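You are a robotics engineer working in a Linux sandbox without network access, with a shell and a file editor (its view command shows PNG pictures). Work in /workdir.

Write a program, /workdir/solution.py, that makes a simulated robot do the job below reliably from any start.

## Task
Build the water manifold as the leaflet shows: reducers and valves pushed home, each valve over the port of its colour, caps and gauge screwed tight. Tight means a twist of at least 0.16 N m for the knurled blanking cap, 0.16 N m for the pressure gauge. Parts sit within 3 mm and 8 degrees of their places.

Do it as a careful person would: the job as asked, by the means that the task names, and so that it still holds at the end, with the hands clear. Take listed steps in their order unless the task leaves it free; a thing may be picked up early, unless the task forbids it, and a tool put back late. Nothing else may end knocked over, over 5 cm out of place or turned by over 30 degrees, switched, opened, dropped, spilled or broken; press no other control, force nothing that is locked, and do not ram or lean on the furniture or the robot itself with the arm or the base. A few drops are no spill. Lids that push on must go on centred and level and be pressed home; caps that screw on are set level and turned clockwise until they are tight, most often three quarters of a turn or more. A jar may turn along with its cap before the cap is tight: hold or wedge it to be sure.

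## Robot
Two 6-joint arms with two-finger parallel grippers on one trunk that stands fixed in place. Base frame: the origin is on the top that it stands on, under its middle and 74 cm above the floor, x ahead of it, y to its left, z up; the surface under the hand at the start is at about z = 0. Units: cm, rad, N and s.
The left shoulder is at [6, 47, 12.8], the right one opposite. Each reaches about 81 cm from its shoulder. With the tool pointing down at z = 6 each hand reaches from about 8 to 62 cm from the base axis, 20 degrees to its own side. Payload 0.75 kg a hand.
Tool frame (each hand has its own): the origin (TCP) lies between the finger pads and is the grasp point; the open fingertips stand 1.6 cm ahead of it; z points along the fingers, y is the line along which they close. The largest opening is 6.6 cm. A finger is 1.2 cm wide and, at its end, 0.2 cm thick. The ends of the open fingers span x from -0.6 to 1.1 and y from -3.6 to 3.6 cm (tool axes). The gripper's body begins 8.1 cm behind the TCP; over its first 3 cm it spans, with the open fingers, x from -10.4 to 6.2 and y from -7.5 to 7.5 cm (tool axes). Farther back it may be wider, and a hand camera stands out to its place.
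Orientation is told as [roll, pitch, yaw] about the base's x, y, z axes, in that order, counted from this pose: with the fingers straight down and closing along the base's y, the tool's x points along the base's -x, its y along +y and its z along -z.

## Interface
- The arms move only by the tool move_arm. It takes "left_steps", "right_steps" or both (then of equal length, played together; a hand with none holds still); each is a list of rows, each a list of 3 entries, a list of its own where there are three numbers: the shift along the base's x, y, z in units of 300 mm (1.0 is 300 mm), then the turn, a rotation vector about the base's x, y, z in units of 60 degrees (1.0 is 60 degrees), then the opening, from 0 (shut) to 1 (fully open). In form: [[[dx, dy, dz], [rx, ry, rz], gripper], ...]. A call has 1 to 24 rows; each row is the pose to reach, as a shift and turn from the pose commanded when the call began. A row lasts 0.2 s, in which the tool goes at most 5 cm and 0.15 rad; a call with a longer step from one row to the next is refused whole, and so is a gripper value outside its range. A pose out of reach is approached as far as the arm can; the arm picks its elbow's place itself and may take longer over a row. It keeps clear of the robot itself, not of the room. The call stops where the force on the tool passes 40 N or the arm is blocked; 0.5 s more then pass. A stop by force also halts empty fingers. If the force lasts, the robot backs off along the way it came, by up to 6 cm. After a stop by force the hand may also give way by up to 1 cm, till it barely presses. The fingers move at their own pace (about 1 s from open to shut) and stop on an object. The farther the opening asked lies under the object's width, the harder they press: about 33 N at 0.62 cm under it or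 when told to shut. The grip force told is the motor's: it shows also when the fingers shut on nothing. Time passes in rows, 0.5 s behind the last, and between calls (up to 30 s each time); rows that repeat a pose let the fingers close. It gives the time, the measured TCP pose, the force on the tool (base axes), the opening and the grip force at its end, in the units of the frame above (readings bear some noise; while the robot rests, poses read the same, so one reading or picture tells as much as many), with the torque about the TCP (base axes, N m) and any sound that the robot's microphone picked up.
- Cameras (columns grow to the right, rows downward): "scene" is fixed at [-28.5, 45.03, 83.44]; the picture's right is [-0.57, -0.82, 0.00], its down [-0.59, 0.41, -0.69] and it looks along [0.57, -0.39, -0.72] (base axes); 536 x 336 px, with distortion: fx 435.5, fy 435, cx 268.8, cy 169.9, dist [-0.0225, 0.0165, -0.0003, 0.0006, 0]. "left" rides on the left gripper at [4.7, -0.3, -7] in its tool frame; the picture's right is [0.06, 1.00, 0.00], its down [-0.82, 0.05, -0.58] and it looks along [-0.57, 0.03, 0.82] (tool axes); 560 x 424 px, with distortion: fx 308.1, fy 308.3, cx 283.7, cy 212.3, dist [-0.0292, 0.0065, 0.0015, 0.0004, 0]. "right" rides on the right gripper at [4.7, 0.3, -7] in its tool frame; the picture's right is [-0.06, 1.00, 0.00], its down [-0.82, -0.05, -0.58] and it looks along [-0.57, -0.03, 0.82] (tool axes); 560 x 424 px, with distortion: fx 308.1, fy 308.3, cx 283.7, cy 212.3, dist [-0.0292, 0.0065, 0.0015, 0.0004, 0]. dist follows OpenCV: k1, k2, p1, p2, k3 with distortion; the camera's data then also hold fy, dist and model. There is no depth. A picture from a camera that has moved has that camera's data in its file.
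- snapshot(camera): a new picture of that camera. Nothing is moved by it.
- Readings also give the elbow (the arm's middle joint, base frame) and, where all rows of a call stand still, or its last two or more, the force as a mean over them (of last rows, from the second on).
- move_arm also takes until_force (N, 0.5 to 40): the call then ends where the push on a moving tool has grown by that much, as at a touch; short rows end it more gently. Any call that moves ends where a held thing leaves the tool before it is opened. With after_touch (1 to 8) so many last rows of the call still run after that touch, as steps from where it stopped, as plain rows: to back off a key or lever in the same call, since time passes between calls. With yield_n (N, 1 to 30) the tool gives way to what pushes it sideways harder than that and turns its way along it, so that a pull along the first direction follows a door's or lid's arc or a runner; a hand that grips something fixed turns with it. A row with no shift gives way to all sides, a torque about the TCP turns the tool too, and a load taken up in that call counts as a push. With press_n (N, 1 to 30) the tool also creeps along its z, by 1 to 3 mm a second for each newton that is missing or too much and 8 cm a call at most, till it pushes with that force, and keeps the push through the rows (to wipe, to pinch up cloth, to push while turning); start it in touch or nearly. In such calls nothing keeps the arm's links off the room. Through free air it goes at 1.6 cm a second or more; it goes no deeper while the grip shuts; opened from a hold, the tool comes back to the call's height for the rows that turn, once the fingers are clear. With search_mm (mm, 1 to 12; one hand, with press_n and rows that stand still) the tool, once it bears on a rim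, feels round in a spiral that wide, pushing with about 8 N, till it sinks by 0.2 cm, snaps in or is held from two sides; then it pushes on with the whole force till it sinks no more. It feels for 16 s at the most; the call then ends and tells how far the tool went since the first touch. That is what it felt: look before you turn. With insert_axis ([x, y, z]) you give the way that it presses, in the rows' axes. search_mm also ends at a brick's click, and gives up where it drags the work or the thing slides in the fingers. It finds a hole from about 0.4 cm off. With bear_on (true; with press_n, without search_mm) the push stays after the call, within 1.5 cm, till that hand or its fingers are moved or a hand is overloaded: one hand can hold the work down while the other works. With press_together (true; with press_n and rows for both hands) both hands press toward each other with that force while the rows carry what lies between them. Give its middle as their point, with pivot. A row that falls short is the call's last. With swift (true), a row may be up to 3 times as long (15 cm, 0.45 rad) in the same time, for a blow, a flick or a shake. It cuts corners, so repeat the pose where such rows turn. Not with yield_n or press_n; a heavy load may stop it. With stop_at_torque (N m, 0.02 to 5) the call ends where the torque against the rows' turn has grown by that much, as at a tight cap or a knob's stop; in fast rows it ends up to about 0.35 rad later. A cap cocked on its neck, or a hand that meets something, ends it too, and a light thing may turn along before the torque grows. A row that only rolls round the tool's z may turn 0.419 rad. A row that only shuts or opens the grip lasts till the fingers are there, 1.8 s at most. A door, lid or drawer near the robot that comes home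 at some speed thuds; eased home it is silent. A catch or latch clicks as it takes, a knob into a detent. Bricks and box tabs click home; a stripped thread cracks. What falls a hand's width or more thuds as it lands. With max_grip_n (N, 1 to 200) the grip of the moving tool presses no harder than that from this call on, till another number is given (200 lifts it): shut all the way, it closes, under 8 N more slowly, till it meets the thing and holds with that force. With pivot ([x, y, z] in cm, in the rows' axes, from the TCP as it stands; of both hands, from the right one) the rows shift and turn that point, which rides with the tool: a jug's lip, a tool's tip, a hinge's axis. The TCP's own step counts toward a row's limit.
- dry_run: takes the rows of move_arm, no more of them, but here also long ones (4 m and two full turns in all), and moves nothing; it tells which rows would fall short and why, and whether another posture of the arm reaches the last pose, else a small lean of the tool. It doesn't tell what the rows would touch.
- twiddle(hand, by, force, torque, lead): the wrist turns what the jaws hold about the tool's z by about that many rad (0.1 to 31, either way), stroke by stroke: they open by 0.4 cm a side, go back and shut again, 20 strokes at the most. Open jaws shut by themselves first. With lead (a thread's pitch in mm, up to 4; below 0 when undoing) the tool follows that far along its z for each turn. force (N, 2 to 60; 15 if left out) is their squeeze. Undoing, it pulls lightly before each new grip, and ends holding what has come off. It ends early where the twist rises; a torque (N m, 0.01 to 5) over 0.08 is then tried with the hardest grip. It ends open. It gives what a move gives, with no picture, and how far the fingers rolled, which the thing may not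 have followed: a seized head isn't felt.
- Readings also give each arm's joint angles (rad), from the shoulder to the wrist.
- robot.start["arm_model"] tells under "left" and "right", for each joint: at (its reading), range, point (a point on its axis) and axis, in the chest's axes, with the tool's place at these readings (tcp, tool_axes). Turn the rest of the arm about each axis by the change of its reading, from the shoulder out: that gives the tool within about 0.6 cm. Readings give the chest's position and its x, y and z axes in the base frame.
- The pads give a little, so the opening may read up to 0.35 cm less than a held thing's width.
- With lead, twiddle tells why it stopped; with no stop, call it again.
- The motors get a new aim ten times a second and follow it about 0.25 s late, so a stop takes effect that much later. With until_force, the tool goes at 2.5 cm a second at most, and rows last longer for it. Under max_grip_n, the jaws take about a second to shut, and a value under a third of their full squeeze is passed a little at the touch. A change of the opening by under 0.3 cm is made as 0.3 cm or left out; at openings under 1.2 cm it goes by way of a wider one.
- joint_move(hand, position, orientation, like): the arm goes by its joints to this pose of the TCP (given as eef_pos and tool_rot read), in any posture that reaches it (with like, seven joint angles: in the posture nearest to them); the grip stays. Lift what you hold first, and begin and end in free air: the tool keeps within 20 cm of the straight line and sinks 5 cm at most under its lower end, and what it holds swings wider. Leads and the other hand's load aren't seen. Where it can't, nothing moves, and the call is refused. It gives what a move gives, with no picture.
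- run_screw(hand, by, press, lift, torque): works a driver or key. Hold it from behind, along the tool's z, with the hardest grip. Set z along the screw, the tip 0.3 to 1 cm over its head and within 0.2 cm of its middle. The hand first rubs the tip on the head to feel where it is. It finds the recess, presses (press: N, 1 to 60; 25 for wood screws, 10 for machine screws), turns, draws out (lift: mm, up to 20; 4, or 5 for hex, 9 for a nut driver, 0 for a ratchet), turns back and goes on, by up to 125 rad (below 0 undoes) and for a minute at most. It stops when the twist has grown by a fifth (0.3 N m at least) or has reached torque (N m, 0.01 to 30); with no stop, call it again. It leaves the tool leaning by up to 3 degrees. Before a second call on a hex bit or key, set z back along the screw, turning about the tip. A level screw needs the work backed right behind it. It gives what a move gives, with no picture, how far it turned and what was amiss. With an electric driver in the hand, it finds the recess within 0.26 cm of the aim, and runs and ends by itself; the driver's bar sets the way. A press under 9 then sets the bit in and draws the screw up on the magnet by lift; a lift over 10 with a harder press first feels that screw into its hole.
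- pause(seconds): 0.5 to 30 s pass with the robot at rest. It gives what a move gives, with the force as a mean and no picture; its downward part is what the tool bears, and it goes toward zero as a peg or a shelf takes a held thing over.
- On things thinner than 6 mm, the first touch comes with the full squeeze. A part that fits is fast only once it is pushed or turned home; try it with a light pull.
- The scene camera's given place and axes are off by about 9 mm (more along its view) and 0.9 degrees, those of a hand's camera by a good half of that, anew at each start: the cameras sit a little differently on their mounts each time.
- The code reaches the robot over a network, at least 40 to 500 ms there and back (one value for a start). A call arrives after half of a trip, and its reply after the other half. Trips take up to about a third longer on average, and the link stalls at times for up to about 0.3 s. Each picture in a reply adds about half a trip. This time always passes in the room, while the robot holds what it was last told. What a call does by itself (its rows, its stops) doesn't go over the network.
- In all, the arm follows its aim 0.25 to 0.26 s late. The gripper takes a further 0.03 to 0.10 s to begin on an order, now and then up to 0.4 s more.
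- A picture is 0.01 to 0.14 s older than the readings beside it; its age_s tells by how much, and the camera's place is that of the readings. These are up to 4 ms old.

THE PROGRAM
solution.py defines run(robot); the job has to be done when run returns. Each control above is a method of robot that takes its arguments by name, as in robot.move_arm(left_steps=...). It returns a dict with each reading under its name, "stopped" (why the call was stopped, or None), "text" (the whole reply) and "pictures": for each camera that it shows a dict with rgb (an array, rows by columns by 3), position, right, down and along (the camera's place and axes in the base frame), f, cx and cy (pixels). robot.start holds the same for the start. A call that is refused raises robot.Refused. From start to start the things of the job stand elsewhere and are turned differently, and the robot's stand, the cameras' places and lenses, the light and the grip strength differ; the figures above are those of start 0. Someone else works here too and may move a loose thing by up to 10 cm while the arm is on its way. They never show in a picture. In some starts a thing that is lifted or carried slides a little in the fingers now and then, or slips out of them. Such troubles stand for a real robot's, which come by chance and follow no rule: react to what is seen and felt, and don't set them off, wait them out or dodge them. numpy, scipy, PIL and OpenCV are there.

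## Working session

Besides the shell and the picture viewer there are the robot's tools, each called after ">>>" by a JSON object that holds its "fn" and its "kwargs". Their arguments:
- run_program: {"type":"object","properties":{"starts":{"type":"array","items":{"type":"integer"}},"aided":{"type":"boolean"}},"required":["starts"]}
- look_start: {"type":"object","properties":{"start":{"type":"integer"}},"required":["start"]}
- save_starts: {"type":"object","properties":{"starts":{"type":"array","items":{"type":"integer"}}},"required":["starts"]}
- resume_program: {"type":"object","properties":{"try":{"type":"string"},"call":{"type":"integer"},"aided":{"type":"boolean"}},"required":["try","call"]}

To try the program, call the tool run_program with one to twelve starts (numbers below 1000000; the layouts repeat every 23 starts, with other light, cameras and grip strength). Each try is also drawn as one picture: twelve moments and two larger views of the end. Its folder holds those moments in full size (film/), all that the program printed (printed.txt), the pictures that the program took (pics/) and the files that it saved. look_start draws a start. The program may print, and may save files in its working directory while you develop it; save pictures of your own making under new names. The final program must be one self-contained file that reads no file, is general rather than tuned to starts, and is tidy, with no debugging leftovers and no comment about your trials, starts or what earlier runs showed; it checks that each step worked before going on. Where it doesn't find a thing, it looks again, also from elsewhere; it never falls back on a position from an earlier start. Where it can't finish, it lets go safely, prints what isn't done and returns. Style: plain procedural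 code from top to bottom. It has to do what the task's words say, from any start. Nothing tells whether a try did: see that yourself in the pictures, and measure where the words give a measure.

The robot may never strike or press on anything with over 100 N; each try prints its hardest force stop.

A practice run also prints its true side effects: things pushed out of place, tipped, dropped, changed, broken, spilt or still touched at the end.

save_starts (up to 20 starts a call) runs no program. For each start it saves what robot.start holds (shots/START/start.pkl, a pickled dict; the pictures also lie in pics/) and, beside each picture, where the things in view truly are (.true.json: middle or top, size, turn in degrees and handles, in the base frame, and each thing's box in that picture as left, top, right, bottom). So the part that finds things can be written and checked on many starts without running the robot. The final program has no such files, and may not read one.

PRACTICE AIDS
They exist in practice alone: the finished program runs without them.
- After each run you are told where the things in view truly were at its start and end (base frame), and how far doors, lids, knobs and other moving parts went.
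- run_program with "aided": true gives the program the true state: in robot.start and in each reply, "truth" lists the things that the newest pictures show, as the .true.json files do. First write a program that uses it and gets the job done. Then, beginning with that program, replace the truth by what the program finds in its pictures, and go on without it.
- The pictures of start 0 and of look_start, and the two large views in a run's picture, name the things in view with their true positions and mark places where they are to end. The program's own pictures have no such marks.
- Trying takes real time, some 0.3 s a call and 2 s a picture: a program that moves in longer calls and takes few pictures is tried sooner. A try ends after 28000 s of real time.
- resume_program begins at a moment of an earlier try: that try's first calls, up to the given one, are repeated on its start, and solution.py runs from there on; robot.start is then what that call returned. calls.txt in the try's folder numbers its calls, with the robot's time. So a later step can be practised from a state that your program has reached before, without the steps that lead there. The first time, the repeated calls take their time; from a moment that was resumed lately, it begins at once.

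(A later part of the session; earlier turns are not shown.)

```bash
cd /workdir && cat src/70* src/75* src/80*
```

```text
# ---------------------------------------------------------------- choosing grasps and places

HOVER = 9.0


def grip_points(part, to_move):
    """Ways to pinch a resting part: (cost, point, closing direction, width, depths, most side lean, only to drag).

    A grip that is only to move the part needn't suit the hand-over or the screwing.
    """
    kind, (pos, rot) = kind_of(part["name"]), part["pose"]
    if kind not in LYING:
        height, width, depths = (1.1, 3.2, (0.65, 0.35)) if kind == "cap" else (2.2, 5.0, (0.8,))
        return [(0, np.r_[pos[:2], height], turn_z(yaw)[:, 1], width, depths, 0, False)
                for yaw in np.radians(np.arange(0, 360, 15))]
    along = rot[:, 2]
    across = np.cross(along, UP)
    if kind == "reducer":
        spots = [(0, pos - 1.5 * along, across, 2.2, (0.75, 0.45), 20, False), (1, pos - 2.6 * along, across, 2.2, (0.75, 0.45), 20, False)]
        extra = [(2, pos - 0.6 * along, across, 2.2, (0.45,), 20, False), (3, pos + 1.3 * along, across, 1.5, (0.6, 0.35), 20, False),
                 (30, pos - 1.5 * along, across, 2.2, (-0.4,), 0, True)]
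    else:
        middle = pos + 0.65 * rot[:, 0]
        spots = [(0, middle - 0.3 * along, across, 4.1, (0.85, 0.65), 10, False)]
        extra = [(3, pos, along, 5.6, (0.9, 0.5), 0, False), (30, middle, across, 4.1, (-0.3,), 0, True)]
    spots += extra if to_move else []
    return [(cost + flip, point, sign * closing, *rest) for cost, point, closing, *rest in spots for sign, flip in ((1, 0), (-1, 4))]


def best_grasp(job, hand, part, to_move, world):
    """The best grasp of a resting part that the arm reaches and that touches nothing else, or None."""
    lying = kind_of(part["name"]) in LYING
    if np.linalg.norm(part["pose"][0] - shoulder(hand)) > 76:
        return None
    world = world[0], world[1][np.r_[np.linalg.norm(world[1][:-1, :3] - part["pose"][0], axis=1) < 24, True]]
    attitudes = [(cost + (pitch / 14) ** 2 + (lean / 10) ** 2, pitch, lean, *grip, drag)
                 for cost, *grip, most, drag in grip_points(part, to_move)
                 for pitch in ((0, 14, -14, 28, -28, 42, -42) if lying or to_move else (0,))
                 for lean in (0, 10, -10, 20, -20) if abs(lean) <= most]
    best, now = None, joints(job, hand)
    for cost, pitch, lean, point, closing, width, depths, drag in sorted(attitudes, key=lambda option: option[0]):
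        if best and cost > best["cost"]:
            break
        rot = frame(-UP, np.cross(closing, -UP)) @ turn_x(np.radians(lean)) @ turn_y(np.radians(pitch))
        if lying and not to_move and rot[:, 2] @ part["pose"][1][:, 2] < -0.1:
            continue  # the hand would lean over the end that the other hand is to take
        for depth, (spare, aside) in itertools.product(depths, ((1.6, 0), (1.0, 0), (1.4, 0.4), (1.4, -0.4))):
            opening = min(width + spare, FULL_OPENING)
            pose = point + rot @ [-0.3 * lying, aside, depth - 1.6], rot
            way = [joints_for(hand, *backed(pose, back)) for back in (HOVER, 0, 1.2, 3, 6)]
            if any(q is None for q in way):
                break
            gap = np.inf if (opening - width) / 2 - abs(aside) > 0.29 else 0.0
            for q in way:
                gap = min(gap, clearance(world, arm_balls(hand, q, opening))) if gap > 0.1 else gap
            total = (cost + 2 * (1.6 - spare) + 3 * abs(aside) + 3 * (depths[0] - depth) + 25 * max(0.6 - gap, 0) ** 2
                     + 0.1 * np.linalg.norm(way[0] - now) + 3 * max(0.7 - way[0][2], 0))
            if gap > 0.1 and (best is None or total < best["cost"]):
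                best = dict(cost=total, pose=pose, opening=opening, width=width, drag=drag,
                            in_hand=chain(reverse((pose[0] - aside * rot[:, 1], rot)), part["pose"]))
    return best


def within_reach(hand, pose, pivot):
    """A tool pose, leant about a point toward the shoulder as little as is needed for the arm to reach it."""
    hinge = np.cross(unit((pivot - shoulder(hand)) * [1, 1, 0]), UP)
    leant = [chain((pivot, turn(lean * hinge)), (pose[0] - pivot, pose[1])) for lean in np.radians(np.arange(0, 31, 3))]
    return next((option for option in leant if joints_for(hand, option[0] + 0.7 * UP, option[1]) is not None), pose)


def reaches(job, hand, name, station):
    """Whether an arm can set a part onto a station with its tool upright."""
    pos = seated_part(job, name, station)["pose"][0] + 5.5 * UP
    return joints_for(hand, pos, TOOL_DOWN) is not None


def pickers(job, name, station):
    """The hands that may pick a part for a station: what lies has to go through a hand-over."""
    return [OTHER[hand] if kind_of(name) in LYING else hand for hand in SIDE if reaches(job, hand, name, station)]


def free_place(job, hand, part, in_hand, opening, takers, world):
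    """Where a hand can put a part down so that one of the takers, if any, can pick it for use: its pose, or None."""
    ground = world[0][1:], world[1]
    spots = []
    for spot in level_grid((4, 54, -34, 34.1), 2.0, part["pose"][0][2]).reshape(-1, 3):
        far = max(np.linalg.norm(spot - shoulder(hand)), min(np.linalg.norm(spot - shoulder(taker)) for taker in takers or [hand]))
        if far < 72:
            room = min(clearance(ground, np.array([[*spot, 0]])), clearance(ground, np.array([[*spot[:2], 13, 4]])) + 1)
            spots.append((max(far - 56, 0) + 0.03 * far - min(room, 8), room, spot))
    for _, room, spot in sorted(spots, key=lambda option: option[0])[:60]:
        options = []
        for yaw in np.radians(np.arange(0, 360, 30)):
            placed = dict(part, pose=(spot, turn_z(yaw) @ part["pose"][1]))
            way = [joints_for(hand, *backed(chain(placed["pose"], reverse(in_hand)), back)) for back in (0, 3, HOVER)]
            if any(q is None for q in way) or clearance(ground, spine(placed)) < 1.5:
                continue
            if min(clearance(ground, arm_balls(hand, q, opening)) for q in way) > 0.8:
                if not takers:
                    return placed["pose"]
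                grasps = [best_grasp(job, taker, placed, False, world) for taker in takers]
                options += [(grasp["cost"], placed["pose"]) for grasp in grasps if grasp and grasp["cost"] < 9]
                if options and kind_of(part["name"]) not in LYING:
                    break
        if options:
            return min(options, key=lambda option: option[0])[1]
    return None


def taker_pose(name, part_pose, side=1):
    """The pose of a hand that holds a reducer or valve by its upper end, with its camera on the part's +x side."""
    kind = kind_of(name)
    return chain(part_pose, (np.array([-0.15 * side, 0, 2.5 if kind == "reducer" else 2.7]), np.diag([side, -side, -1.0])))


def plan_hand_over(job, giver):
    """Where the giver is to hold its part out, and on which side of it the taker's camera is to be."""
    taker, held, world = OTHER[giver], job[giver]["holds"], surroundings(job)
    plans = []
    for x, z, azimuth, tilt in itertools.product((30, 25, 35), (24, 28), (-25, -45, 0), (45, 35, 55)):
        toward = turn_z(np.radians(azimuth) * SIDE[giver]) @ [0, -SIDE[giver], 0]
        axis = toward * np.sin(np.radians(tilt)) + UP * np.cos(np.radians(tilt))
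        own = frame(held["pose"][1][:, 2], np.array([0, 0, 1.0]))
        rot = frame(axis, toward) @ own.T
        pose = np.array([x, 0, z]) - rot @ held["pose"][0], rot
        giving = [joints_for(giver, *backed(pose, back)) for back in (0, 7)]
        for side in (1,) if held["name"] in COLOURS else (1, -1):
            grip = taker_pose(held["name"], chain(pose, held["pose"]), side)
            taking = [joints_for(taker, *backed(grip, back)) for back in (0, 8)]
            if any(q is None for q in giving + taking):
                continue
            gives, takes = present_balls(job, giver, giving[0]), arm_balls(taker, taking[0], 4.6)
            room = min(clearance(world, gives), clearance(world, takes), 4.0)
            apart = gap_between(arm_balls(giver, giving[0], job["reply"][giver + "_grip_width"]), takes)
            slack = min(np.min(np.r_[q - JOINT_LOW, JOINT_HIGH - q]) for q in giving + taking)
            if room > 1.5 and apart > -0.5:
                plans.append((room + 6 * min(slack, 0.35) - abs(tilt - 45) / 30 - abs(x - 30) / 20 - z / 40, pose, side))
    if not plans:
        raise RuntimeError("no place for the hand-over")
    return max(plans, key=lambda plan: plan[0])[1:]


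# ---------------------------------------------------------------- looking over the bench

# The left hand's lookouts as x, y, z (cm), yaw and lean (degrees); the right hand's are their mirror images.
LOOKOUTS = ((30, 44, 26, -8, 20), (40, 28, 25, -60, 10), (27, 9, 25, -10, 14), (20, 16, 21, -71, 0),
            (25, 18, 30, -116, 16), (22, 9, 28, 160, 20), (19, 26, 28, -175, 15))
LOOKOUT_SHIFTS = ((0, 0, 0), (-3, 4, 4), (4, 6, 2))


def lookouts(hand, shift):
    side = SIDE[hand]
    poses = [(np.add((x, y, z), shift) * [1.0, side, 1], turn_z(np.radians(side * yaw)) @ turn_y(np.radians(lean)) @ TOOL_DOWN)
             for x, y, z, yaw, lean in LOOKOUTS]
    return [within_reach(hand, pose, pose[0]) for pose in poses]


def manifold_lookouts(job, hand, count=6):
    """Poses from which a hand's camera sees the manifold, in postures as unlike as can be."""
    draws, world, options = np.random.default_rng(0), surroundings(job), []
    for _ in range(600):
        target = on_manifold(job["manifold"], [-1, draws.uniform(-12, 12), 4])
        rot = turn([*draws.uniform(-0.5, 0.5, 2), 0]) @ turn_z(draws.uniform(-np.pi, np.pi)) @ TOOL_DOWN
        pos = target - rot @ (draws.uniform(20, 28) * unit([-0.35, 0, 0.94]) + job[hand]["seat"][:3])
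        q = joints_for(hand, pos, rot)
        if q is not None and q[4] > 0.5 and clearance(world, arm_balls(hand, q, FULL_OPENING)) > 4:
            options.append(q)
    chosen = options[:1]
    while 0 < len(chosen) < count:
        chosen.append(max(options, key=lambda q: min(np.linalg.norm((q - c) * [2, 2, 2, 2, 2, 0.6]) for c in chosen)))
    return [forward(hand, q) for q in sorted(chosen, key=lambda q: q[5])]


def tour(job, hand, poses, camera):
    """Views from those of the poses that an empty hand can take safely."""
    views = []
    set_opening(job, hand, FULL_OPENING)
    for pose in poses:
        q = joints_for(hand, *pose)
        if q is not None and clearance(surroundings(job), present_balls(job, hand, q)) > 1.5:
            travel(job, hand, pose)
            views.append(camera(job, hand))
    park(job, hand)
    return views


def take_stock(job, views):
    job["scenery"], job["parts"] = find_scenery(job, views), []
    for part in find_parts(job, views):
        known = sum(other["name"] == part["name"] for other in job["parts"] + job["mounted"])
        if known < (len(COLOURS) if part["name"] in ALIKE else 1):
            job["parts"].append(part)


def first_survey(job):
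    """Find the manifold, calibrate the arms on it, and find everything else."""
    views = []
    for hand in SIDE:
        park(job, hand)
    for shift in LOOKOUT_SHIFTS:
        views += [view for hand in SIDE for view in tour(job, hand, lookouts(hand, shift), take_picture)]
        if calibrate(job, views) > 0.6:
            break
    else:
        raise RuntimeError("the manifold isn't found")
    take_stock(job, views)
    close = [view for hand in SIDE for view in tour(job, hand, manifold_lookouts(job, hand), take_picture)]
    calibrate(job, views + close)
    take_stock(job, views)


def look_round(job, shift):
    for hand in SIDE:
        park(job, hand)
    take_stock(job, [view for hand in SIDE for view in tour(job, hand, lookouts(hand, shift), look)])


def search(job, name):
    """Look over the whole bench again, from other places each time, till a part of this name is seen."""
    for shift in LOOKOUT_SHIFTS:
        look_round(job, shift)
        if any(part["name"] == name for part in job["parts"]):
            return
    raise RuntimeError(f"no loose {label(name)} is to be seen")


def update_parts(job, view, centre, reach=14):
    """Bring the list of loose parts up to date with what a close view shows round a place."""
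    def plain(part):
        pixels = project(view, spine(part)[:, :3])
        return np.mean(in_picture(view, pixels, 8) & (sample(view["fingers"], pixels) == 0)) > 0.9

    def gone(part):
        wood = view["masks"]["wood"].astype(np.uint8) * (view["fingers"] == 0)
        return sample(wood, project(view, spine(part)[:, :3])).mean() > 0.6

    def replaced(old):
        return any(gap_between(spine(old), spine(new)) < -0.7 or old["name"] == new["name"] not in ALIKE for new in found)

    area = (centre[0] - reach, centre[0] + reach, centre[1] - reach, centre[1] + reach)
    found = [part for part in find_parts(job, [view], area) if part["score"] > 0.65 and plain(part)]
    job["parts"] = found + [part for part in job["parts"] if not gone(part) and not replaced(part)]


# ---------------------------------------------------------------- picking, moving and handing over

SURE = 0.4


def grip(job, hand, width):
    """Shut the fingers; tells whether they met a thing of about this width."""
    return abs(set_opening(job, hand, 0) - (width - 0.12)) < 0.4


def look_at_held(job, hand):
    """Measure how the held part sits in the fingers now; returns the view, with that part masked."""
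    held = job[hand]["holds"]
    if job["reply"][hand + "_grip_width"] < 0.8:
        raise RuntimeError(f"the {label(held['name'])} slipped out of the {hand} hand")
    view = look(job, hand)
    for scale in (1, 2.5):
        pose, sureness = locate(view, held["name"], chain(view["tool"], held["pose"]), view["tool"][1],
                                scale * np.array([0.3, 0.08, 0.3]), scale * np.array([1.5, 6, 2]))
        if sureness > SURE:
            held["pose"] = chain(reverse(view["tool"]), pose)
            mask_balls(view, spine(dict(held, pose=pose)))
            return view
    raise RuntimeError(f"the {label(held['name'])} isn't seen in the {hand} hand")


def withdraw(job, hand, opening, distance):
    """Let go, and draw the hand back along its fingers."""
    relax(job, hand)
    set_opening(job, hand, opening)
    job[hand]["holds"] = None
    slide(job, hand, -distance * tool_pose(job, hand)[1][:, 2], 1.5)


def choose_grasp(job, parts, hands, to_move):
    """The best of all grasps of these parts with these hands, as (hand, part, to_move), or None."""
    options = [(best_grasp(job, hand, part, to_move, surroundings(job, part)), hand, part, to_move)
               for part in parts for hand in hands]
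    options = [option for option in options if option[0]]
    return min(options, key=lambda option: option[0]["cost"])[1:] if options else None


def find_again(job, hand, part):
    """Look for a loose part where it was seen last; returns it as it lies now, or None."""
    view = look(job, hand)
    update_parts(job, view, part["pose"][0])
    near = [other for other in job["parts"]
            if other["name"] == part["name"] and np.linalg.norm(other["pose"][0] - part["pose"][0]) < 3]
    if not near:
        return None
    pose, sureness = locate_resting(view, near[0])
    if sureness < SURE:
        job["parts"] = [other for other in job["parts"] if other is not near[0]]
        return None
    near[0]["pose"] = pose
    return near[0]


def pick(job, hand, part, to_move):
    """Take a loose part off the bench; False where it has been moved, or could only be dragged into the open."""
    park(job, OTHER[hand])
    grasp = best_grasp(job, hand, part, to_move, surroundings(job, part))
    for _ in range(3):
        hover = backed(grasp["pose"], HOVER)
        set_opening(job, hand, grasp["opening"])
        travel(job, hand, hover)
        part = find_again(job, hand, part)
        grasp = part and best_grasp(job, hand, part, to_move, surroundings(job, part))
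        if not grasp:
            return False
        if np.linalg.norm(turn_vector(hover[1].T @ grasp["pose"][1])) < 0.2:
            break
    set_opening(job, hand, grasp["opening"])
    settle(job, hand, *backed(grasp["pose"], HOVER), 1.0)
    settle(job, hand, *backed(grasp["pose"], 2.6), 0.3)
    seen, sureness = locate_resting(look(job, hand), part)
    moved = seen[0] - part["pose"][0]
    there = sureness > SURE and np.linalg.norm(moved) < 0.7
    if not (there and settle(job, hand, grasp["pose"][0] + moved, grasp["pose"][1]) < 0.4 and grip(job, hand, grasp["width"])):
        withdraw(job, hand, grasp["opening"], HOVER)
        return False
    if grasp["drag"]:
        away = (part["pose"][0] - on_manifold(job["manifold"], [0, 0, 0])) * [1, 0, 0]
        slide(job, hand, 3 * unit(away), 0.4)
        withdraw(job, hand, grasp["opening"], HOVER)
        find_again(job, hand, dict(part, pose=(part["pose"][0] + 3 * unit(away), part["pose"][1])))
        return False
    job["parts"] = [other for other in job["parts"] if other is not part]
    purpose = "move" if to_move else "pass" if kind_of(part["name"]) in LYING else "mount"
    job[hand]["holds"] = dict(name=part["name"], pose=grasp["in_hand"], lay=part["pose"], opening=grasp["opening"], purpose=purpose)
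    slide(job, hand, 3 * UP)
    slide(job, hand, -5 * grasp["pose"][1][:, 2], 1.5)
    look_at_held(job, hand)
    return True


def put_down(job, hand, takers):
    """Lay the held part on a free spot from which one of the takers can pick it for use."""
    held = job[hand]["holds"]
    for _ in range(3):
        world = surroundings(job, more=[seated_part(job, name, station) for name, station in STEPS])
        pose = free_place(job, hand, dict(held, pose=held["lay"]), held["pose"], held["opening"], takers, world)
        if pose is None:
            break
        travel(job, hand, backed(chain(pose, reverse(held["pose"])), HOVER))
        update_parts(job, look_at_held(job, hand), pose[0])
        placed = dict(name=held["name"], pose=pose)
        if gap_between(spine(placed), surroundings(job)[1]) > 1.2:
            tool = chain(pose, reverse(held["pose"]))
            settle(job, hand, *backed(tool, 2), 0.5)
            settle(job, hand, *tool, 0.2, 3)
            withdraw(job, hand, held["opening"], HOVER)
            job["parts"].append(placed)
            return
    raise RuntimeError(f"no free spot for the {label(held['name'])}")


def clear_the_way(job):
    """Move the parts that the hands could no longer get at once the manifold is built up."""
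    stacks = [seated_part(job, name, station) for name, station in STEPS]

    def hemmed_in(part):
        grasps = [best_grasp(job, hand, part, False, surroundings(job, part, stacks)) for hand in SIDE]
        return part["name"] != "gauge" and not any(grasp and grasp["cost"] < 16 for grasp in grasps)

    for _ in range(10):
        for hand in SIDE:
            if job[hand]["holds"]:
                name = job[hand]["holds"]["name"]
                put_down(job, hand, pickers(job, name, name) if name in COLOURS else list(SIDE))
        choice = choose_grasp(job, [part for part in job["parts"] if hemmed_in(part)], SIDE, True)
        if choice is None:
            return
        pick(job, *choice)


def hand_over(job, giver):
    """Pass a reducer or valve to the other hand, which takes it end on by its upper end."""
    taker, held = OTHER[giver], job[giver]["holds"]
    name = held["name"]
    width = TOP_WIDTH[kind_of(name)]
    pose, side = plan_hand_over(job, giver)
    travel(job, giver, pose)
    look_at_held(job, giver)
    part = chain(tool_pose(job, giver), held["pose"])
    set_opening(job, taker, width + 2.1)
    travel(job, taker, backed(taker_pose(name, part, side), 7))
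    for back, spread in ((3.4, 0.4), (0, 0.2)):
        part, sureness = locate(look(job, taker), name, part, part[1], [spread] * 3, [2, 2, 3])
        if sureness < SURE:
            raise RuntimeError(f"the {taker} hand doesn't see the {label(name)} that is held out to it")
        settle(job, taker, *backed(taker_pose(name, part, side), back), 0.15 + 0.04 * back)
    if not grip(job, taker, width):
        withdraw(job, taker, width + 2.1, 7)
        raise RuntimeError(f"the {taker} hand missed the {label(name)}")
    standing = (-BOTTOM[kind_of(name)] * UP, np.eye(3))
    job[taker]["holds"] = dict(name=name, pose=chain(reverse(taker_pose(name, part, side)), part), lay=standing,
                               opening=width + 2.1, purpose="mount")
    withdraw(job, giver, job["reply"][giver + "_grip_width"] + 1.8, 7)
    park(job, giver)


def fetch(job, name, station):
    """Get a part upright into a hand that reaches the station; returns that hand."""
    hands = pickers(job, name, station)
    for _ in range(10):
        holder = next((hand for hand in SIDE if job[hand]["holds"]), None)
        parts = [part for part in job["parts"] if part["name"] == name]
        if holder is None and not parts:
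            search(job, name)
        elif holder is None:
            choice = choose_grasp(job, parts, hands, False) or choose_grasp(job, parts, SIDE, True)
            if choice is None:
                raise RuntimeError(f"the {label(name)} can't be gripped where it lies")
            pick(job, *choice)
        elif job[holder]["holds"]["purpose"] == "move":
            put_down(job, holder, hands)
        elif job[holder]["holds"]["purpose"] == "pass":
            hand_over(job, holder)
        else:
            return holder
    raise RuntimeError(f"the {label(name)} couldn't be picked up")
```

```bash
cd /workdir && cat src/20* src/30* src/40*
```

```text
# ---------------------------------------------------------------- cameras

WOOD = np.array([170.0, 134.0, 90.0])


def colour_masks(rgb):
    """Which pixels have which of the job's colours."""
    warm, rich = np.log(rgb[..., 0] / rgb[..., 1]), np.log(rgb[..., 1] / rgb[..., 2])
    lit = rgb.max(-1) > 45
    red = lit & (warm > 0.6) & (rich < 0.1 + 0.4 * warm)
    coppery = warm > np.maximum(0.3 + 0.27 * rich, 0.42)
    glint = (rgb[..., 1] > 190) & (rich > 0.25 + 1.3 * warm)
    copper = cv2.morphologyEx((lit & coppery & ~red & (rich > 0.35)).astype(np.uint8), cv2.MORPH_OPEN, np.ones((2, 2)))
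    gleam = cv2.morphologyEx(copper, cv2.MORPH_CLOSE, cv2.getStructuringElement(cv2.MORPH_ELLIPSE, (21, 21))) > 0
    return dict(blue=lit & (warm < -0.08) & (rich < -0.2), green=lit & (warm < -0.25) & (rich > 0.2), red=red,
                copper=(copper > 0) | gleam & (rgb[..., 0] > 190) & ~red, gold=lit & ~coppery & (warm > -0.05) & ((rich > 0.6) | glint),
                white=(rgb[..., 2] > 85) & (abs(warm - 0.04) < 0.12) & (abs(rich - 0.08) < 0.15),
                wood=(rgb[..., 0] > 70) & ~coppery & (warm > 0.13) & (abs(rich - 0.42) < 0.16),
                dark=(rgb.max(-1) < 75) & (abs(warm - 0.08) < 0.25) & (rich < 0.45) | (rgb.max(-1) < 32))


def take_picture(job, hand):
    """A picture from a hand's camera, colour-balanced on the bench's wood, with the camera's place as told."""
    picture = job["robot"].snapshot(camera=hand)["pictures"][hand]
    rgb = cv2.GaussianBlur(picture["rgb"].astype(np.float32), (0, 0), 0.6) + 1
    r, g, b = rgb[::4, ::4].reshape(-1, 3).T
    wood = (r > 1.1 * g) & (r < 1.5 * g) & (g > 1.25 * b) & (g < 1.75 * b) & (g > 60)
    if wood.sum() > 1500:
        job[hand]["gain"] = WOOD / np.median([r[wood], g[wood], b[wood]], axis=1)
    rgb *= job[hand]["gain"].astype(np.float32)
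    u, _, v = np.linalg.svd(np.c_[picture["right"], picture["down"], picture["along"]])
    pos, rot = read_pose(job["reply"], hand)
    return dict(hand=hand, rgb=rgb, masks=colour_masks(rgb), told=(np.array(picture["position"]), u @ v),
                seat=np.r_[rot.T @ (picture["position"] - pos), turn_vector(rot.T @ u @ v)],
                width=job["reply"][hand + "_grip_width"], dist=np.array(picture["dist"], float),
                lens=np.array([[picture["f"], 0, picture["cx"]], [0, picture["fy"], picture["cy"]], [0, 0, 1]]))


def seat_camera(view, seat):
    """Reckon the joint readings from the camera's told place, which is finer than the encoders' steps."""
    rot = view["told"][1] @ turn(seat[3:]).T
    view.update(seat=seat, seat_axes=turn(seat[3:]), reading=inverse(view["hand"], view["told"][0] - rot @ seat[:3], rot))


def place_camera(view, offset, mount):
    """Set the tool's and the camera's true places from the joint offsets and the error of the camera's mount."""
    pos, rot = view["tool"] = forward(view["hand"], view["reading"] + offset)
    view["eye"] = pos + rot @ (view["seat"][:3] + mount[:3])
    view["axes"] = rot @ turn(mount[3:]) @ view["seat_axes"]
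    return view


def finger_edges(width, side, length):
    """In the tool's frame: the corners of a fingertip, and where its two long edges lie that far behind it."""
    y = width / 2 + 0.05
    return np.array([[-0.24 - 0.17 * length, y, 1.6 - length], [-0.24, y, 1.6], [0.78, y, 1.6], [0.78, y + 0.2, 1.6],
                     [0.78 + 0.18 * length, y + 0.2 + 0.5 * length, 1.6 - length]]) * [1, side, 1]


def mask_fingers(view, grow=9):
    pos, rot = view["tool"]
    mask = np.zeros(view["rgb"].shape[:2], np.uint8)
    for side in (1, -1):
        corners = np.r_[finger_edges(view["width"], side, 4.5), finger_edges(view["width"], side, 7.0)[:1]]
        pixels = project(view, corners @ rot.T + pos)
        outer = pixels[4] + 3 * (pixels[4] - pixels[3])
        cv2.fillConvexPoly(mask, cv2.convexHull(np.r_[pixels, [outer, outer + [0, 900]]].astype(np.int32)), 1)
    view["fingers"] = cv2.dilate(mask, np.ones((grow, grow)))


def mask_balls(view, balls):
    """Leave what these balls cover out of account, like the fingers."""
    depths = (balls[:, :3] - view["eye"]) @ view["axes"][:, 2]
    for pixel, depth, radius in zip(project(view, balls[:, :3]), depths, balls[:, 3]):
        if depth > radius:
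            cv2.circle(view["fingers"], np.rint(pixel).astype(int), int(view["lens"][0, 0] * radius / depth + 4), 1, -1)


def look(job, hand):
    view = take_picture(job, hand)
    seat_camera(view, job[hand]["seat"])
    mask_fingers(place_camera(view, job[hand]["offset"], job[hand]["mount"]))
    return view


def project(view, points):
    """Pixels of points in the base frame; those behind the camera land far outside the picture."""
    local = (points - view["eye"]) @ view["axes"]
    a, b = (np.clip(local[..., k] / np.maximum(local[..., 2], 1e-3), -3, 3) for k in (0, 1))
    k1, k2, p1, p2 = view["dist"][:4]
    r = a * a + b * b
    gain = 1 + k1 * r + k2 * r * r
    bent = np.stack([a * gain + 2 * p1 * a * b + p2 * (r + 2 * a * a),
                     b * gain + 2 * p2 * a * b + p1 * (r + 2 * b * b)], -1)
    return bent * np.diag(view["lens"])[:2] + view["lens"][:2, 2]


def on_level(view, pixels, height):
    """Where the rays through these pixels meet a level plane."""
    flat = cv2.undistortPoints(np.asarray(pixels, float).reshape(-1, 1, 2), view["lens"], view["dist"])[:, 0]
    rays = np.c_[flat, np.ones(len(flat))] @ view["axes"].T
    return view["eye"] + rays * ((height - view["eye"][2]) / np.minimum(rays[:, 2], -0.05))[:, None]


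def in_picture(view, pixels, margin=3):
    return np.all((pixels > margin) & (pixels < np.array(view["rgb"].shape[1::-1]) - 1 - margin), axis=-1)


def sample(image, pixels):
    grid = np.asarray(pixels, np.float32).reshape(len(pixels), -1, 2)
    values = cv2.remap(image, grid[..., 0], grid[..., 1], cv2.INTER_LINEAR)
    return values.reshape(pixels.shape[:-1] + image.shape[2:])


def blobs(mask, least=12):
    """The pixels (column, row) of each connected patch of a mask."""
    count, labels, stats, _ = cv2.connectedComponentsWithStats(mask.astype(np.uint8))
    found = []
    for k in np.flatnonzero(stats[1:, 4] >= least) + 1:
        left, top, width, height = stats[k, :4]
        found.append(np.argwhere(labels[top:top + height, left:left + width] == k)[:, ::-1] + [left, top])
    return found


def find_edges(view, pixels, inward, reach):
    """The strongest colour step near each pixel along its normal: how far off it lies, and how strong it is."""
    along = np.arange(-reach - 1, reach + 1.01, 0.5)
    profile = sample(view["rgb"], pixels[:, None] + along[:, None] * inward[:, None])
    step = np.linalg.norm(np.sqrt(profile[:, 2:]) - np.sqrt(profile[:, :-2]), axis=2)
    best = np.clip((step * np.exp(-0.5 * (along[1:-1] / reach) ** 2)).argmax(1), 1, len(along) - 4)
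    before, peak, after = (step[np.arange(len(best)), best + k] for k in (-1, 0, 1))
    fine = np.clip(0.5 * (before - after) / np.minimum(before - 2 * peak + after, -1e-6), -1, 1)
    return along[best + 1] + 0.5 * fine, peak


def fit_outline(views, outline, start, spread, reaches=(6, 4, 3, 2, 2), guess=None):
    """Fit a model's parameters to the edges in the views.

    outline(values, view) gives points on the model's outline, their tangents, and which of them the view can see.
    Returns the values, the share of the outline that met an edge, and how many points did.
    """
    start = np.array(start, float)
    values = start if guess is None else guess
    for reach in reaches:
        seen, expected = [], 0
        for view in views:
            points, tangents, visible = outline(values, view)
            pixels = project(view, points)
            normals = unit((project(view, points + 0.01 * tangents) - pixels)[:, ::-1] * [1, -1])
            visible = visible & in_picture(view, pixels) & (sample(view["fingers"], pixels) == 0)
            off, strength = find_edges(view, pixels, normals, reach)
            use = visible & (strength > 0.25)
            expected += visible.sum()
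            if use.any():
                seen.append((view, use, (pixels + off[:, None] * normals)[use], normals[use]))

        def misses(x):
            return np.concatenate([np.sum((project(view, outline(x, view)[0][use]) - edge) * normals, 1)
                                   for view, use, edge, normals in seen] + [np.zeros(0)])

        def cost(x):
            miss = misses(x) / (reach / 4)
            return np.r_[np.sign(miss) * np.sqrt(np.log1p(miss**2)), (x - start) / spread]

        values = least_squares(cost, values, x_scale=np.broadcast_to(spread, start.shape), max_nfev=8).x
    met = int(np.sum(abs(misses(values)) < 1.0))
    return values, met / max(expected, 1), met


# ---------------------------------------------------------------- the manifold

STATIONS = dict(blue=14.0, green=7.0, yellow=0.0, red=-7.0, stud=-14.0)
COLOURS = ("blue", "green", "yellow", "red")
RING_TOP, STUD_TOP, BOARD_TOP = 7.32, 6.2, 1.2


def circle(centre, radius, count):
    """Points and tangents of a level circle."""
    angles = np.linspace(0, 2 * np.pi, count, endpoint=False)
    out = np.c_[np.cos(angles), np.sin(angles), np.zeros(count)]
    return centre + radius * out, np.cross(UP, out)


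def segment(start, end, count):
    """Points and tangents along a straight edge, short of its corners."""
    start, end = np.array(start, float), np.array(end, float)
    return start + np.outer((np.arange(count) + 1) / (count + 1), end - start), np.tile(unit(end - start), (count, 1))


def joined(pieces):
    return [np.concatenate(column) for column in zip(*pieces)]


def manifold_marks():
    """The sharp edges of the manifold in its own frame: port rings, labels and screw heads."""
    pieces = [circle([x, y, 1.24], 0.37, 8) for x in (-3.8, 3.8) for y in (-18.8, 18.8)]
    for name, y in STATIONS.items():
        corners = np.array([[-1, -1, 0], [1, -1, 0], [1, 1, 0], [-1, 1, 0]]) * [0.72, 2.52, 0] + [-3.8, y, 1.22]
        pieces += [segment(corners[k - 1], corners[k], count) for k, count in enumerate((7, 3, 7, 3))]
        if name in COLOURS:
            rim, bore = circle([0, y, RING_TOP], 1.56, 24), circle([0, y, RING_TOP], 1.125, 24)
            pieces += [rim, (bore[0], -bore[1])]
    return joined(pieces)


MARKS = manifold_marks()


def on_manifold(manifold, points):
    """Base-frame places of points in the frame of the manifold, which stands at (x, y, yaw)."""
    return np.asarray(points, float) @ turn_z(manifold[2]).T + [manifold[0], manifold[1], 0]


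def manifold_outline(manifold, view):
    points, tangents = MARKS
    eye = (view["eye"] - [manifold[0], manifold[1], 0]) @ turn_z(manifold[2])
    at_bar = points + (eye - points) * ((RING_TOP - points[:, 2]) / (eye[2] - points[:, 2]))[:, None]
    wall_hidden = np.sum(np.cross(tangents, UP) * unit(eye - points), 1) < 0.08
    visible = np.where(points[:, 2] > 5, wall_hidden, np.sign(points[:, 0]) * at_bar[:, 0] > 1.5)
    return on_manifold(manifold, points), tangents @ turn_z(manifold[2]).T, visible


def finger_outline(view):
    edges = [finger_edges(view["width"], side, 3.0) for side in (1, -1)]
    points, tangents = joined([segment(edge[k], edge[k + 1], 10) for edge in edges for k in (0, 1, 3)])
    return points @ view["tool"][1].T + view["tool"][0], tangents @ view["tool"][1].T, np.ones(len(points), bool)


def port_rings(view):
    """The blue, green and red port rings in a view, as (colour, pixel of the middle)."""
    rings = []
    for colour in ("blue", "green", "red"):
        for pixels in blobs(view["masks"][colour], 40):
            flat = on_level(view, pixels, RING_TOP - 0.1)[:, :2]
            middle = np.linalg.lstsq(np.c_[2 * flat, np.ones(len(flat))], np.sum(flat**2, 1), rcond=None)[0][:2]
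            radii = np.linalg.norm(flat - middle, axis=1)
            sectors = np.unique(np.floor(np.arctan2(*(flat - middle).T) / np.pi * 6))
            if 1.1 < radii.mean() < 1.65 and radii.std() < 0.23 and len(sectors) >= 10:
                rings.append((colour, project(view, np.r_[middle, RING_TOP - 0.1])))
    return rings


def calibrate(job, views):
    """Find the manifold and, with it, each arm's joint offsets and camera mount. False if it isn't seen enough."""
    for hand in SIDE:
        job[hand]["seat"] = np.mean([view["seat"] for view in views if view["hand"] == hand], 0)
    for view in views:
        seat_camera(view, job[view["hand"]]["seat"])
        place_camera(view, np.zeros(6), np.zeros(6))
    sights = [(view, colour, pixel) for view in views for colour, pixel in port_rings(view)]
    guesses = np.array([on_level(view, pixel, RING_TOP)[0, :2] - [0, STATIONS[colour]]
                        for view, colour, pixel in sights]).reshape(-1, 2)
    if any(sum(view["hand"] == hand for view, _, _ in sights) < 4 for hand in SIDE):
        return False
    start = np.r_[np.median(guesses, 0), np.zeros(25)]
    spread = np.r_[5, 5, 0.2, np.tile(np.r_[np.radians([2.5] * 6), [0.5] * 3, np.radians([0.5] * 3)], 2)]

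    def placed(values, view):
        own = values[3:15] if view["hand"] == "left" else values[15:]
        return place_camera(view, own[:6], own[6:])

    def ring_cost(values):
        miss = np.concatenate([project(placed(values, view), on_manifold(values, [0, STATIONS[colour], RING_TOP - 0.1]))
                               - pixel for view, colour, pixel in sights]) / 2
        return np.r_[np.sign(miss) * np.sqrt(2 * np.hypot(1, miss) - 2), (values - start) / spread]

    def outline(values, view):
        placed(values, view)
        return finger_outline(view) if "only_fingers" in view else manifold_outline(values, view)

    rough = least_squares(ring_cost, start, x_scale=spread, max_nfev=60).x
    near = [view for view in views if in_picture(view, project(view, outline(rough, view)[0])).sum() > 30]
    for view in views:
        mask_fingers(placed(rough, view), 25)
    values = fit_outline(near, outline, start, spread, (6, 4, 3), rough)[0]
    for hand in SIDE:
        own = [view for view in views if view["hand"] == hand]
        fingers = np.median([view["rgb"] for view in own], 0)
        near += [dict(own[0], rgb=fingers, fingers=0 * own[0]["fingers"], only_fingers=True)] * 2
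    values, share, _ = fit_outline(near, outline, start, spread, (10, 5, 3, 2, 2), values)
    job["manifold"] = values[:3]
    for hand, own in (("left", values[3:15]), ("right", values[15:])):
        job[hand].update(offset=own[:6], mount=own[6:])
    for view in views:
        mask_fingers(placed(values, view))
    return share


# ---------------------------------------------------------------- the parts

# Each part's frame has its origin in the middle and z toward its upper end; a valve's lever is on its +x side.
# A shape is a list of cylinders on that axis: (from z, to z, radius).
# "plugged" is what shows of a reducer in its port, and "capped" is a valve with its cap on.
SHAPES = dict(reducer=[(-3.66, 0.11, 1.08), (0.43, 3.7, 0.735)], plugged=[(-1.35, 0.11, 1.08), (0.43, 3.7, 0.735)],
              valve=[(-2.76, 1.6, 1.335), (1.6, 2.82, 1.28)], cap=[(-0.8, 0.55, 1.7), (0.55, 0.8, 1.585)],
              capped=[(-2.76, 1.6, 1.335), (1.6, 2.95, 1.7), (2.95, 3.2, 1.585)], gauge=[(-0.5, 1.6, 2.5)])
BOTTOM = dict(gauge=-1.6, reducer=-3.7, valve=-2.78, cap=-0.8)
TOP_WIDTH = dict(reducer=1.5, valve=2.6, cap=3.2, gauge=5.0)  # what the fingers span on a part's upper end
TOP_MARK = dict(reducer=0.605, plugged=0.605, valve=0.8, gauge=2.22)  # radius of the bore or dial in the upper face
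LEVER = np.array([[2.05, -0.66, -1.41], [2.64, 0.66, 1.19]])
WITH_LEVER, LYING, ALIKE = ("valve", "capped"), ("reducer", "valve"), ("reducer", "cap")
LEVER_DROOP = np.radians(13)
REST_HEIGHT = dict(reducer=1.1, valve=1.35, cap=0.8, gauge=1.6)
PAINT = dict(blue="blue", green="green", red="red", yellow="gold", reducer="copper", cap="gold", gauge="white")


def kind_of(name):
    return "valve" if name in COLOURS else name


def label(name):
    return name + " valve" if name in COLOURS else name


def inside_part(kind, points, shrink=0.05):
    radius, z = np.hypot(points[..., 0], points[..., 1]), points[..., 2]
    inside = np.any([(radius < r - shrink) & (z > low + shrink) & (z < high - shrink)
                     for low, high, r in SHAPES[kind]], 0)
    if kind in WITH_LEVER:
        inside |= np.all((points > LEVER[0] + shrink) & (points < LEVER[1] - shrink), -1)
    return inside


def part_outline(kind, pos, rot, view):
    """The rims, flanks and lever edges of a part at a pose, and which of them the part itself doesn't hide."""
    eye = (view["eye"] - pos) @ rot
    far = np.hypot(eye[0], eye[1])
    pieces = [circle([0, 0, SHAPES[kind][-1][1]], TOP_MARK[kind], 32)] if kind in TOP_MARK else []
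    for low, high, radius in SHAPES[kind]:
        pieces += [circle([0, 0, z], radius - 0.03, 28) for z in (low, high)]
        for side in (1, -1):
            angle = np.arctan2(eye[1], eye[0]) + side * np.arccos(min(radius / far, 1))
            x, y = radius * np.cos(angle), radius * np.sin(angle)
            pieces.append(segment([x, y, low], [x, y, high], int(5 * (high - low))))
    if kind in WITH_LEVER:
        for x in LEVER[:, 0]:
            corners = [[x, LEVER[j, 1], LEVER[k, 2]] for j, k in ((0, 0), (1, 0), (1, 1), (0, 1))]
            pieces += [segment(corners[k - 1], corners[k], count) for k, count in enumerate((10, 4, 10, 4))]
    points, tangents = joined(pieces)
    sight = unit(eye - points)
    rays = points[:, None] + np.array([0.15, 0.3, 0.6, 1.0, 1.5, 2.2, 3.0, 4.0])[:, None] * sight[:, None]
    visible = ~inside_part(kind, rays).any(1) & (abs(np.sum(tangents * sight, 1)) < 0.96)
    if kind in ("reducer", "plugged") and eye[2] > 6:  # seen end on, the thin rim would be taken for the bore's edge
        visible &= (points[:, 2] < 3.69) | (np.hypot(points[:, 0], points[:, 1]) < 0.65)
    return points @ rot.T + pos, tangents @ rot.T, visible


def colour_scorer(view, name, kind):
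    """A function that tells, for a pose, by how many pixels the part's colours prevail in its silhouette, and of how many."""
    free = (view["fingers"] == 0) & ~view["masks"]["dark"]
    body, top = (free * (2.0 * view["masks"][paint] - 1) for paint in (PAINT[name], "gold" if kind == "capped" else "white"))
    shape = [(1.6, 1.6, 2.22)] if kind == "gauge" else SHAPES[kind]
    solids = [(np.r_[circle([0, 0, low], radius, 14)[0], circle([0, 0, high], radius, 14)[0]], 2 if k and kind in WITH_LEVER else 1)
              for k, (low, high, radius) in enumerate(shape)]
    if kind in WITH_LEVER:
        solids.append((np.array(list(itertools.product(*LEVER.T))), 1))
    if kind in TOP_MARK and kind != "gauge":
        solids.append((circle([0, 0, shape[-1][1]], TOP_MARK[kind], 14)[0], 0))

    def score(pos, rot):
        labels, eye = np.zeros(free.shape, np.uint8), (view["eye"] - pos) @ rot
        for corners, paint in sorted(solids, key=lambda solid: -np.linalg.norm(solid[0].mean(0) - eye)):
            hull = cv2.convexHull(np.rint(4 * project(view, corners @ rot.T + pos)).astype(np.int32))
            cv2.fillConvexPoly(labels, hull, paint, shift=2)
        column, line, width, height = cv2.boundingRect(labels)
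        window = np.s_[line:line + height, column:column + width]
        labels = labels[window]
        return body[window][labels == 1].sum() + top[window][labels == 2].sum(), np.count_nonzero(labels[free[window]]) + 1

    return score


def edge_scorer(view, kind, pose, blur):
    """A function that tells, for many small shifts and turns of a part at once, how well its outline lies on edges."""
    points, tangents, visible = part_outline(kind, *pose, view)
    points, tangents = points[visible], tangents[visible]
    nx, ny = (unit(project(view, points + 0.01 * tangents) - project(view, points))[:, ::-1] * [1, -1]).T
    smooth = cv2.GaussianBlur(np.sqrt(view["rgb"]), (0, 0), blur)
    gx, gy = (cv2.Sobel(smooth, -1, dx, 1 - dx) * blur / 8 for dx in (1, 0))
    slopes = np.dstack([np.sum(a * b, 2) for a, b in ((gx, gx), (gx, gy), (gy, gy))])
    slopes[view["fingers"] > 0] = 0.03, 0, 0.03

    def score(shifts, turns):
        moved = (points - pose[0]) @ Rotation.from_rotvec(-turns).as_matrix() + (pose[0] + shifts)[:, None]
        across = np.sum(sample(slopes, project(view, moved)) * np.c_[nx * nx, 2 * nx * ny, ny * ny], 2)
        return np.mean(across / (across + 0.08), 1)

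    return score


def best_guess(rate, spread, count):
    """The values with the highest rating, sought by drawing ever closer round the best so far."""
    draws, centre, scatter = np.random.default_rng(0), np.zeros(len(spread)), 1.2 * spread
    for _ in range(6):
        tries = np.r_[[centre], centre + scatter * draws.standard_normal((count, len(spread)))]
        best = tries[np.argsort(0.003 * np.sum((tries / spread) ** 2, 1) - rate(tries))[:8]]
        centre, scatter = best[0], 0.6 * best.std(0) + 0.3 * scatter
    return centre


def locate(view, name, pose, axes, shift, tilt, kind=None):
    """A part's pose in a view, from a guess that is off by about so many cm and degrees on the given axes.

    Also returns how sure it is, from 0 to 1: the share of the outline that meets an edge, if the colours agree.
    """
    def moved(values):
        return pose[0] + axes @ values[:3], turn(axes @ values[3:]) @ pose[1]

    def outline(values, view):
        return part_outline(kind, *moved(values), view)

    kind, spread = kind or kind_of(name), np.r_[shift, np.radians(tilt)]
    colours, edges = colour_scorer(view, name, kind), edge_scorer(view, kind, pose, 2.0)
    area, fits = colours(*pose)[1], [(-9.0, pose, 0.0)]
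    for guess in (best_guess(lambda tries: [colours(*moved(values))[0] / area for values in tries], spread, 70),
                  best_guess(lambda tries: edges(tries[:, :3] @ axes.T, tries[:, 3:] @ axes.T), spread, 1200), np.zeros(6)):
        values, share, met = fit_outline([view], outline, np.zeros(6), spread, (5, 3, 2, 2), guess)
        agreement = np.divide(*colours(*moved(values)))
        if met > 15 and agreement > -0.2:
            fits.append((share + 0.3 * agreement - 0.003 * np.sum((values / spread) ** 2), moved(values), share))
    return max(fits, key=lambda fit: fit[0])[1:]


def resting_pose(kind, place, heading, side=1):
    """A part on the bench: caps and the gauge stand, the others lie with their upper end along the heading."""
    pos = np.r_[place[:2], REST_HEIGHT[kind]]
    if kind in ("cap", "gauge"):
        return pos, np.eye(3)
    droop = LEVER_DROOP if kind == "valve" else 0.0
    lever = np.array([0, side * np.cos(droop), -np.sin(droop)])
    return pos, turn_z(heading) @ np.c_[lever, np.cross([1, 0, 0], lever), [1, 0, 0]]


def locate_resting(view, part):
    kind = kind_of(part["name"])
    along = unit(part["pose"][1][:, 2 if kind in LYING else 0] * [1, 1, 0])
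    tilt = dict(reducer=[0.01, 0.1, 5], valve=[1, 0.1, 5]).get(kind, [0.01] * 3)
    return locate(view, part["name"], part["pose"], np.c_[along, np.cross(UP, along), UP], [0.3, 0.3, 0.03], tilt)
```

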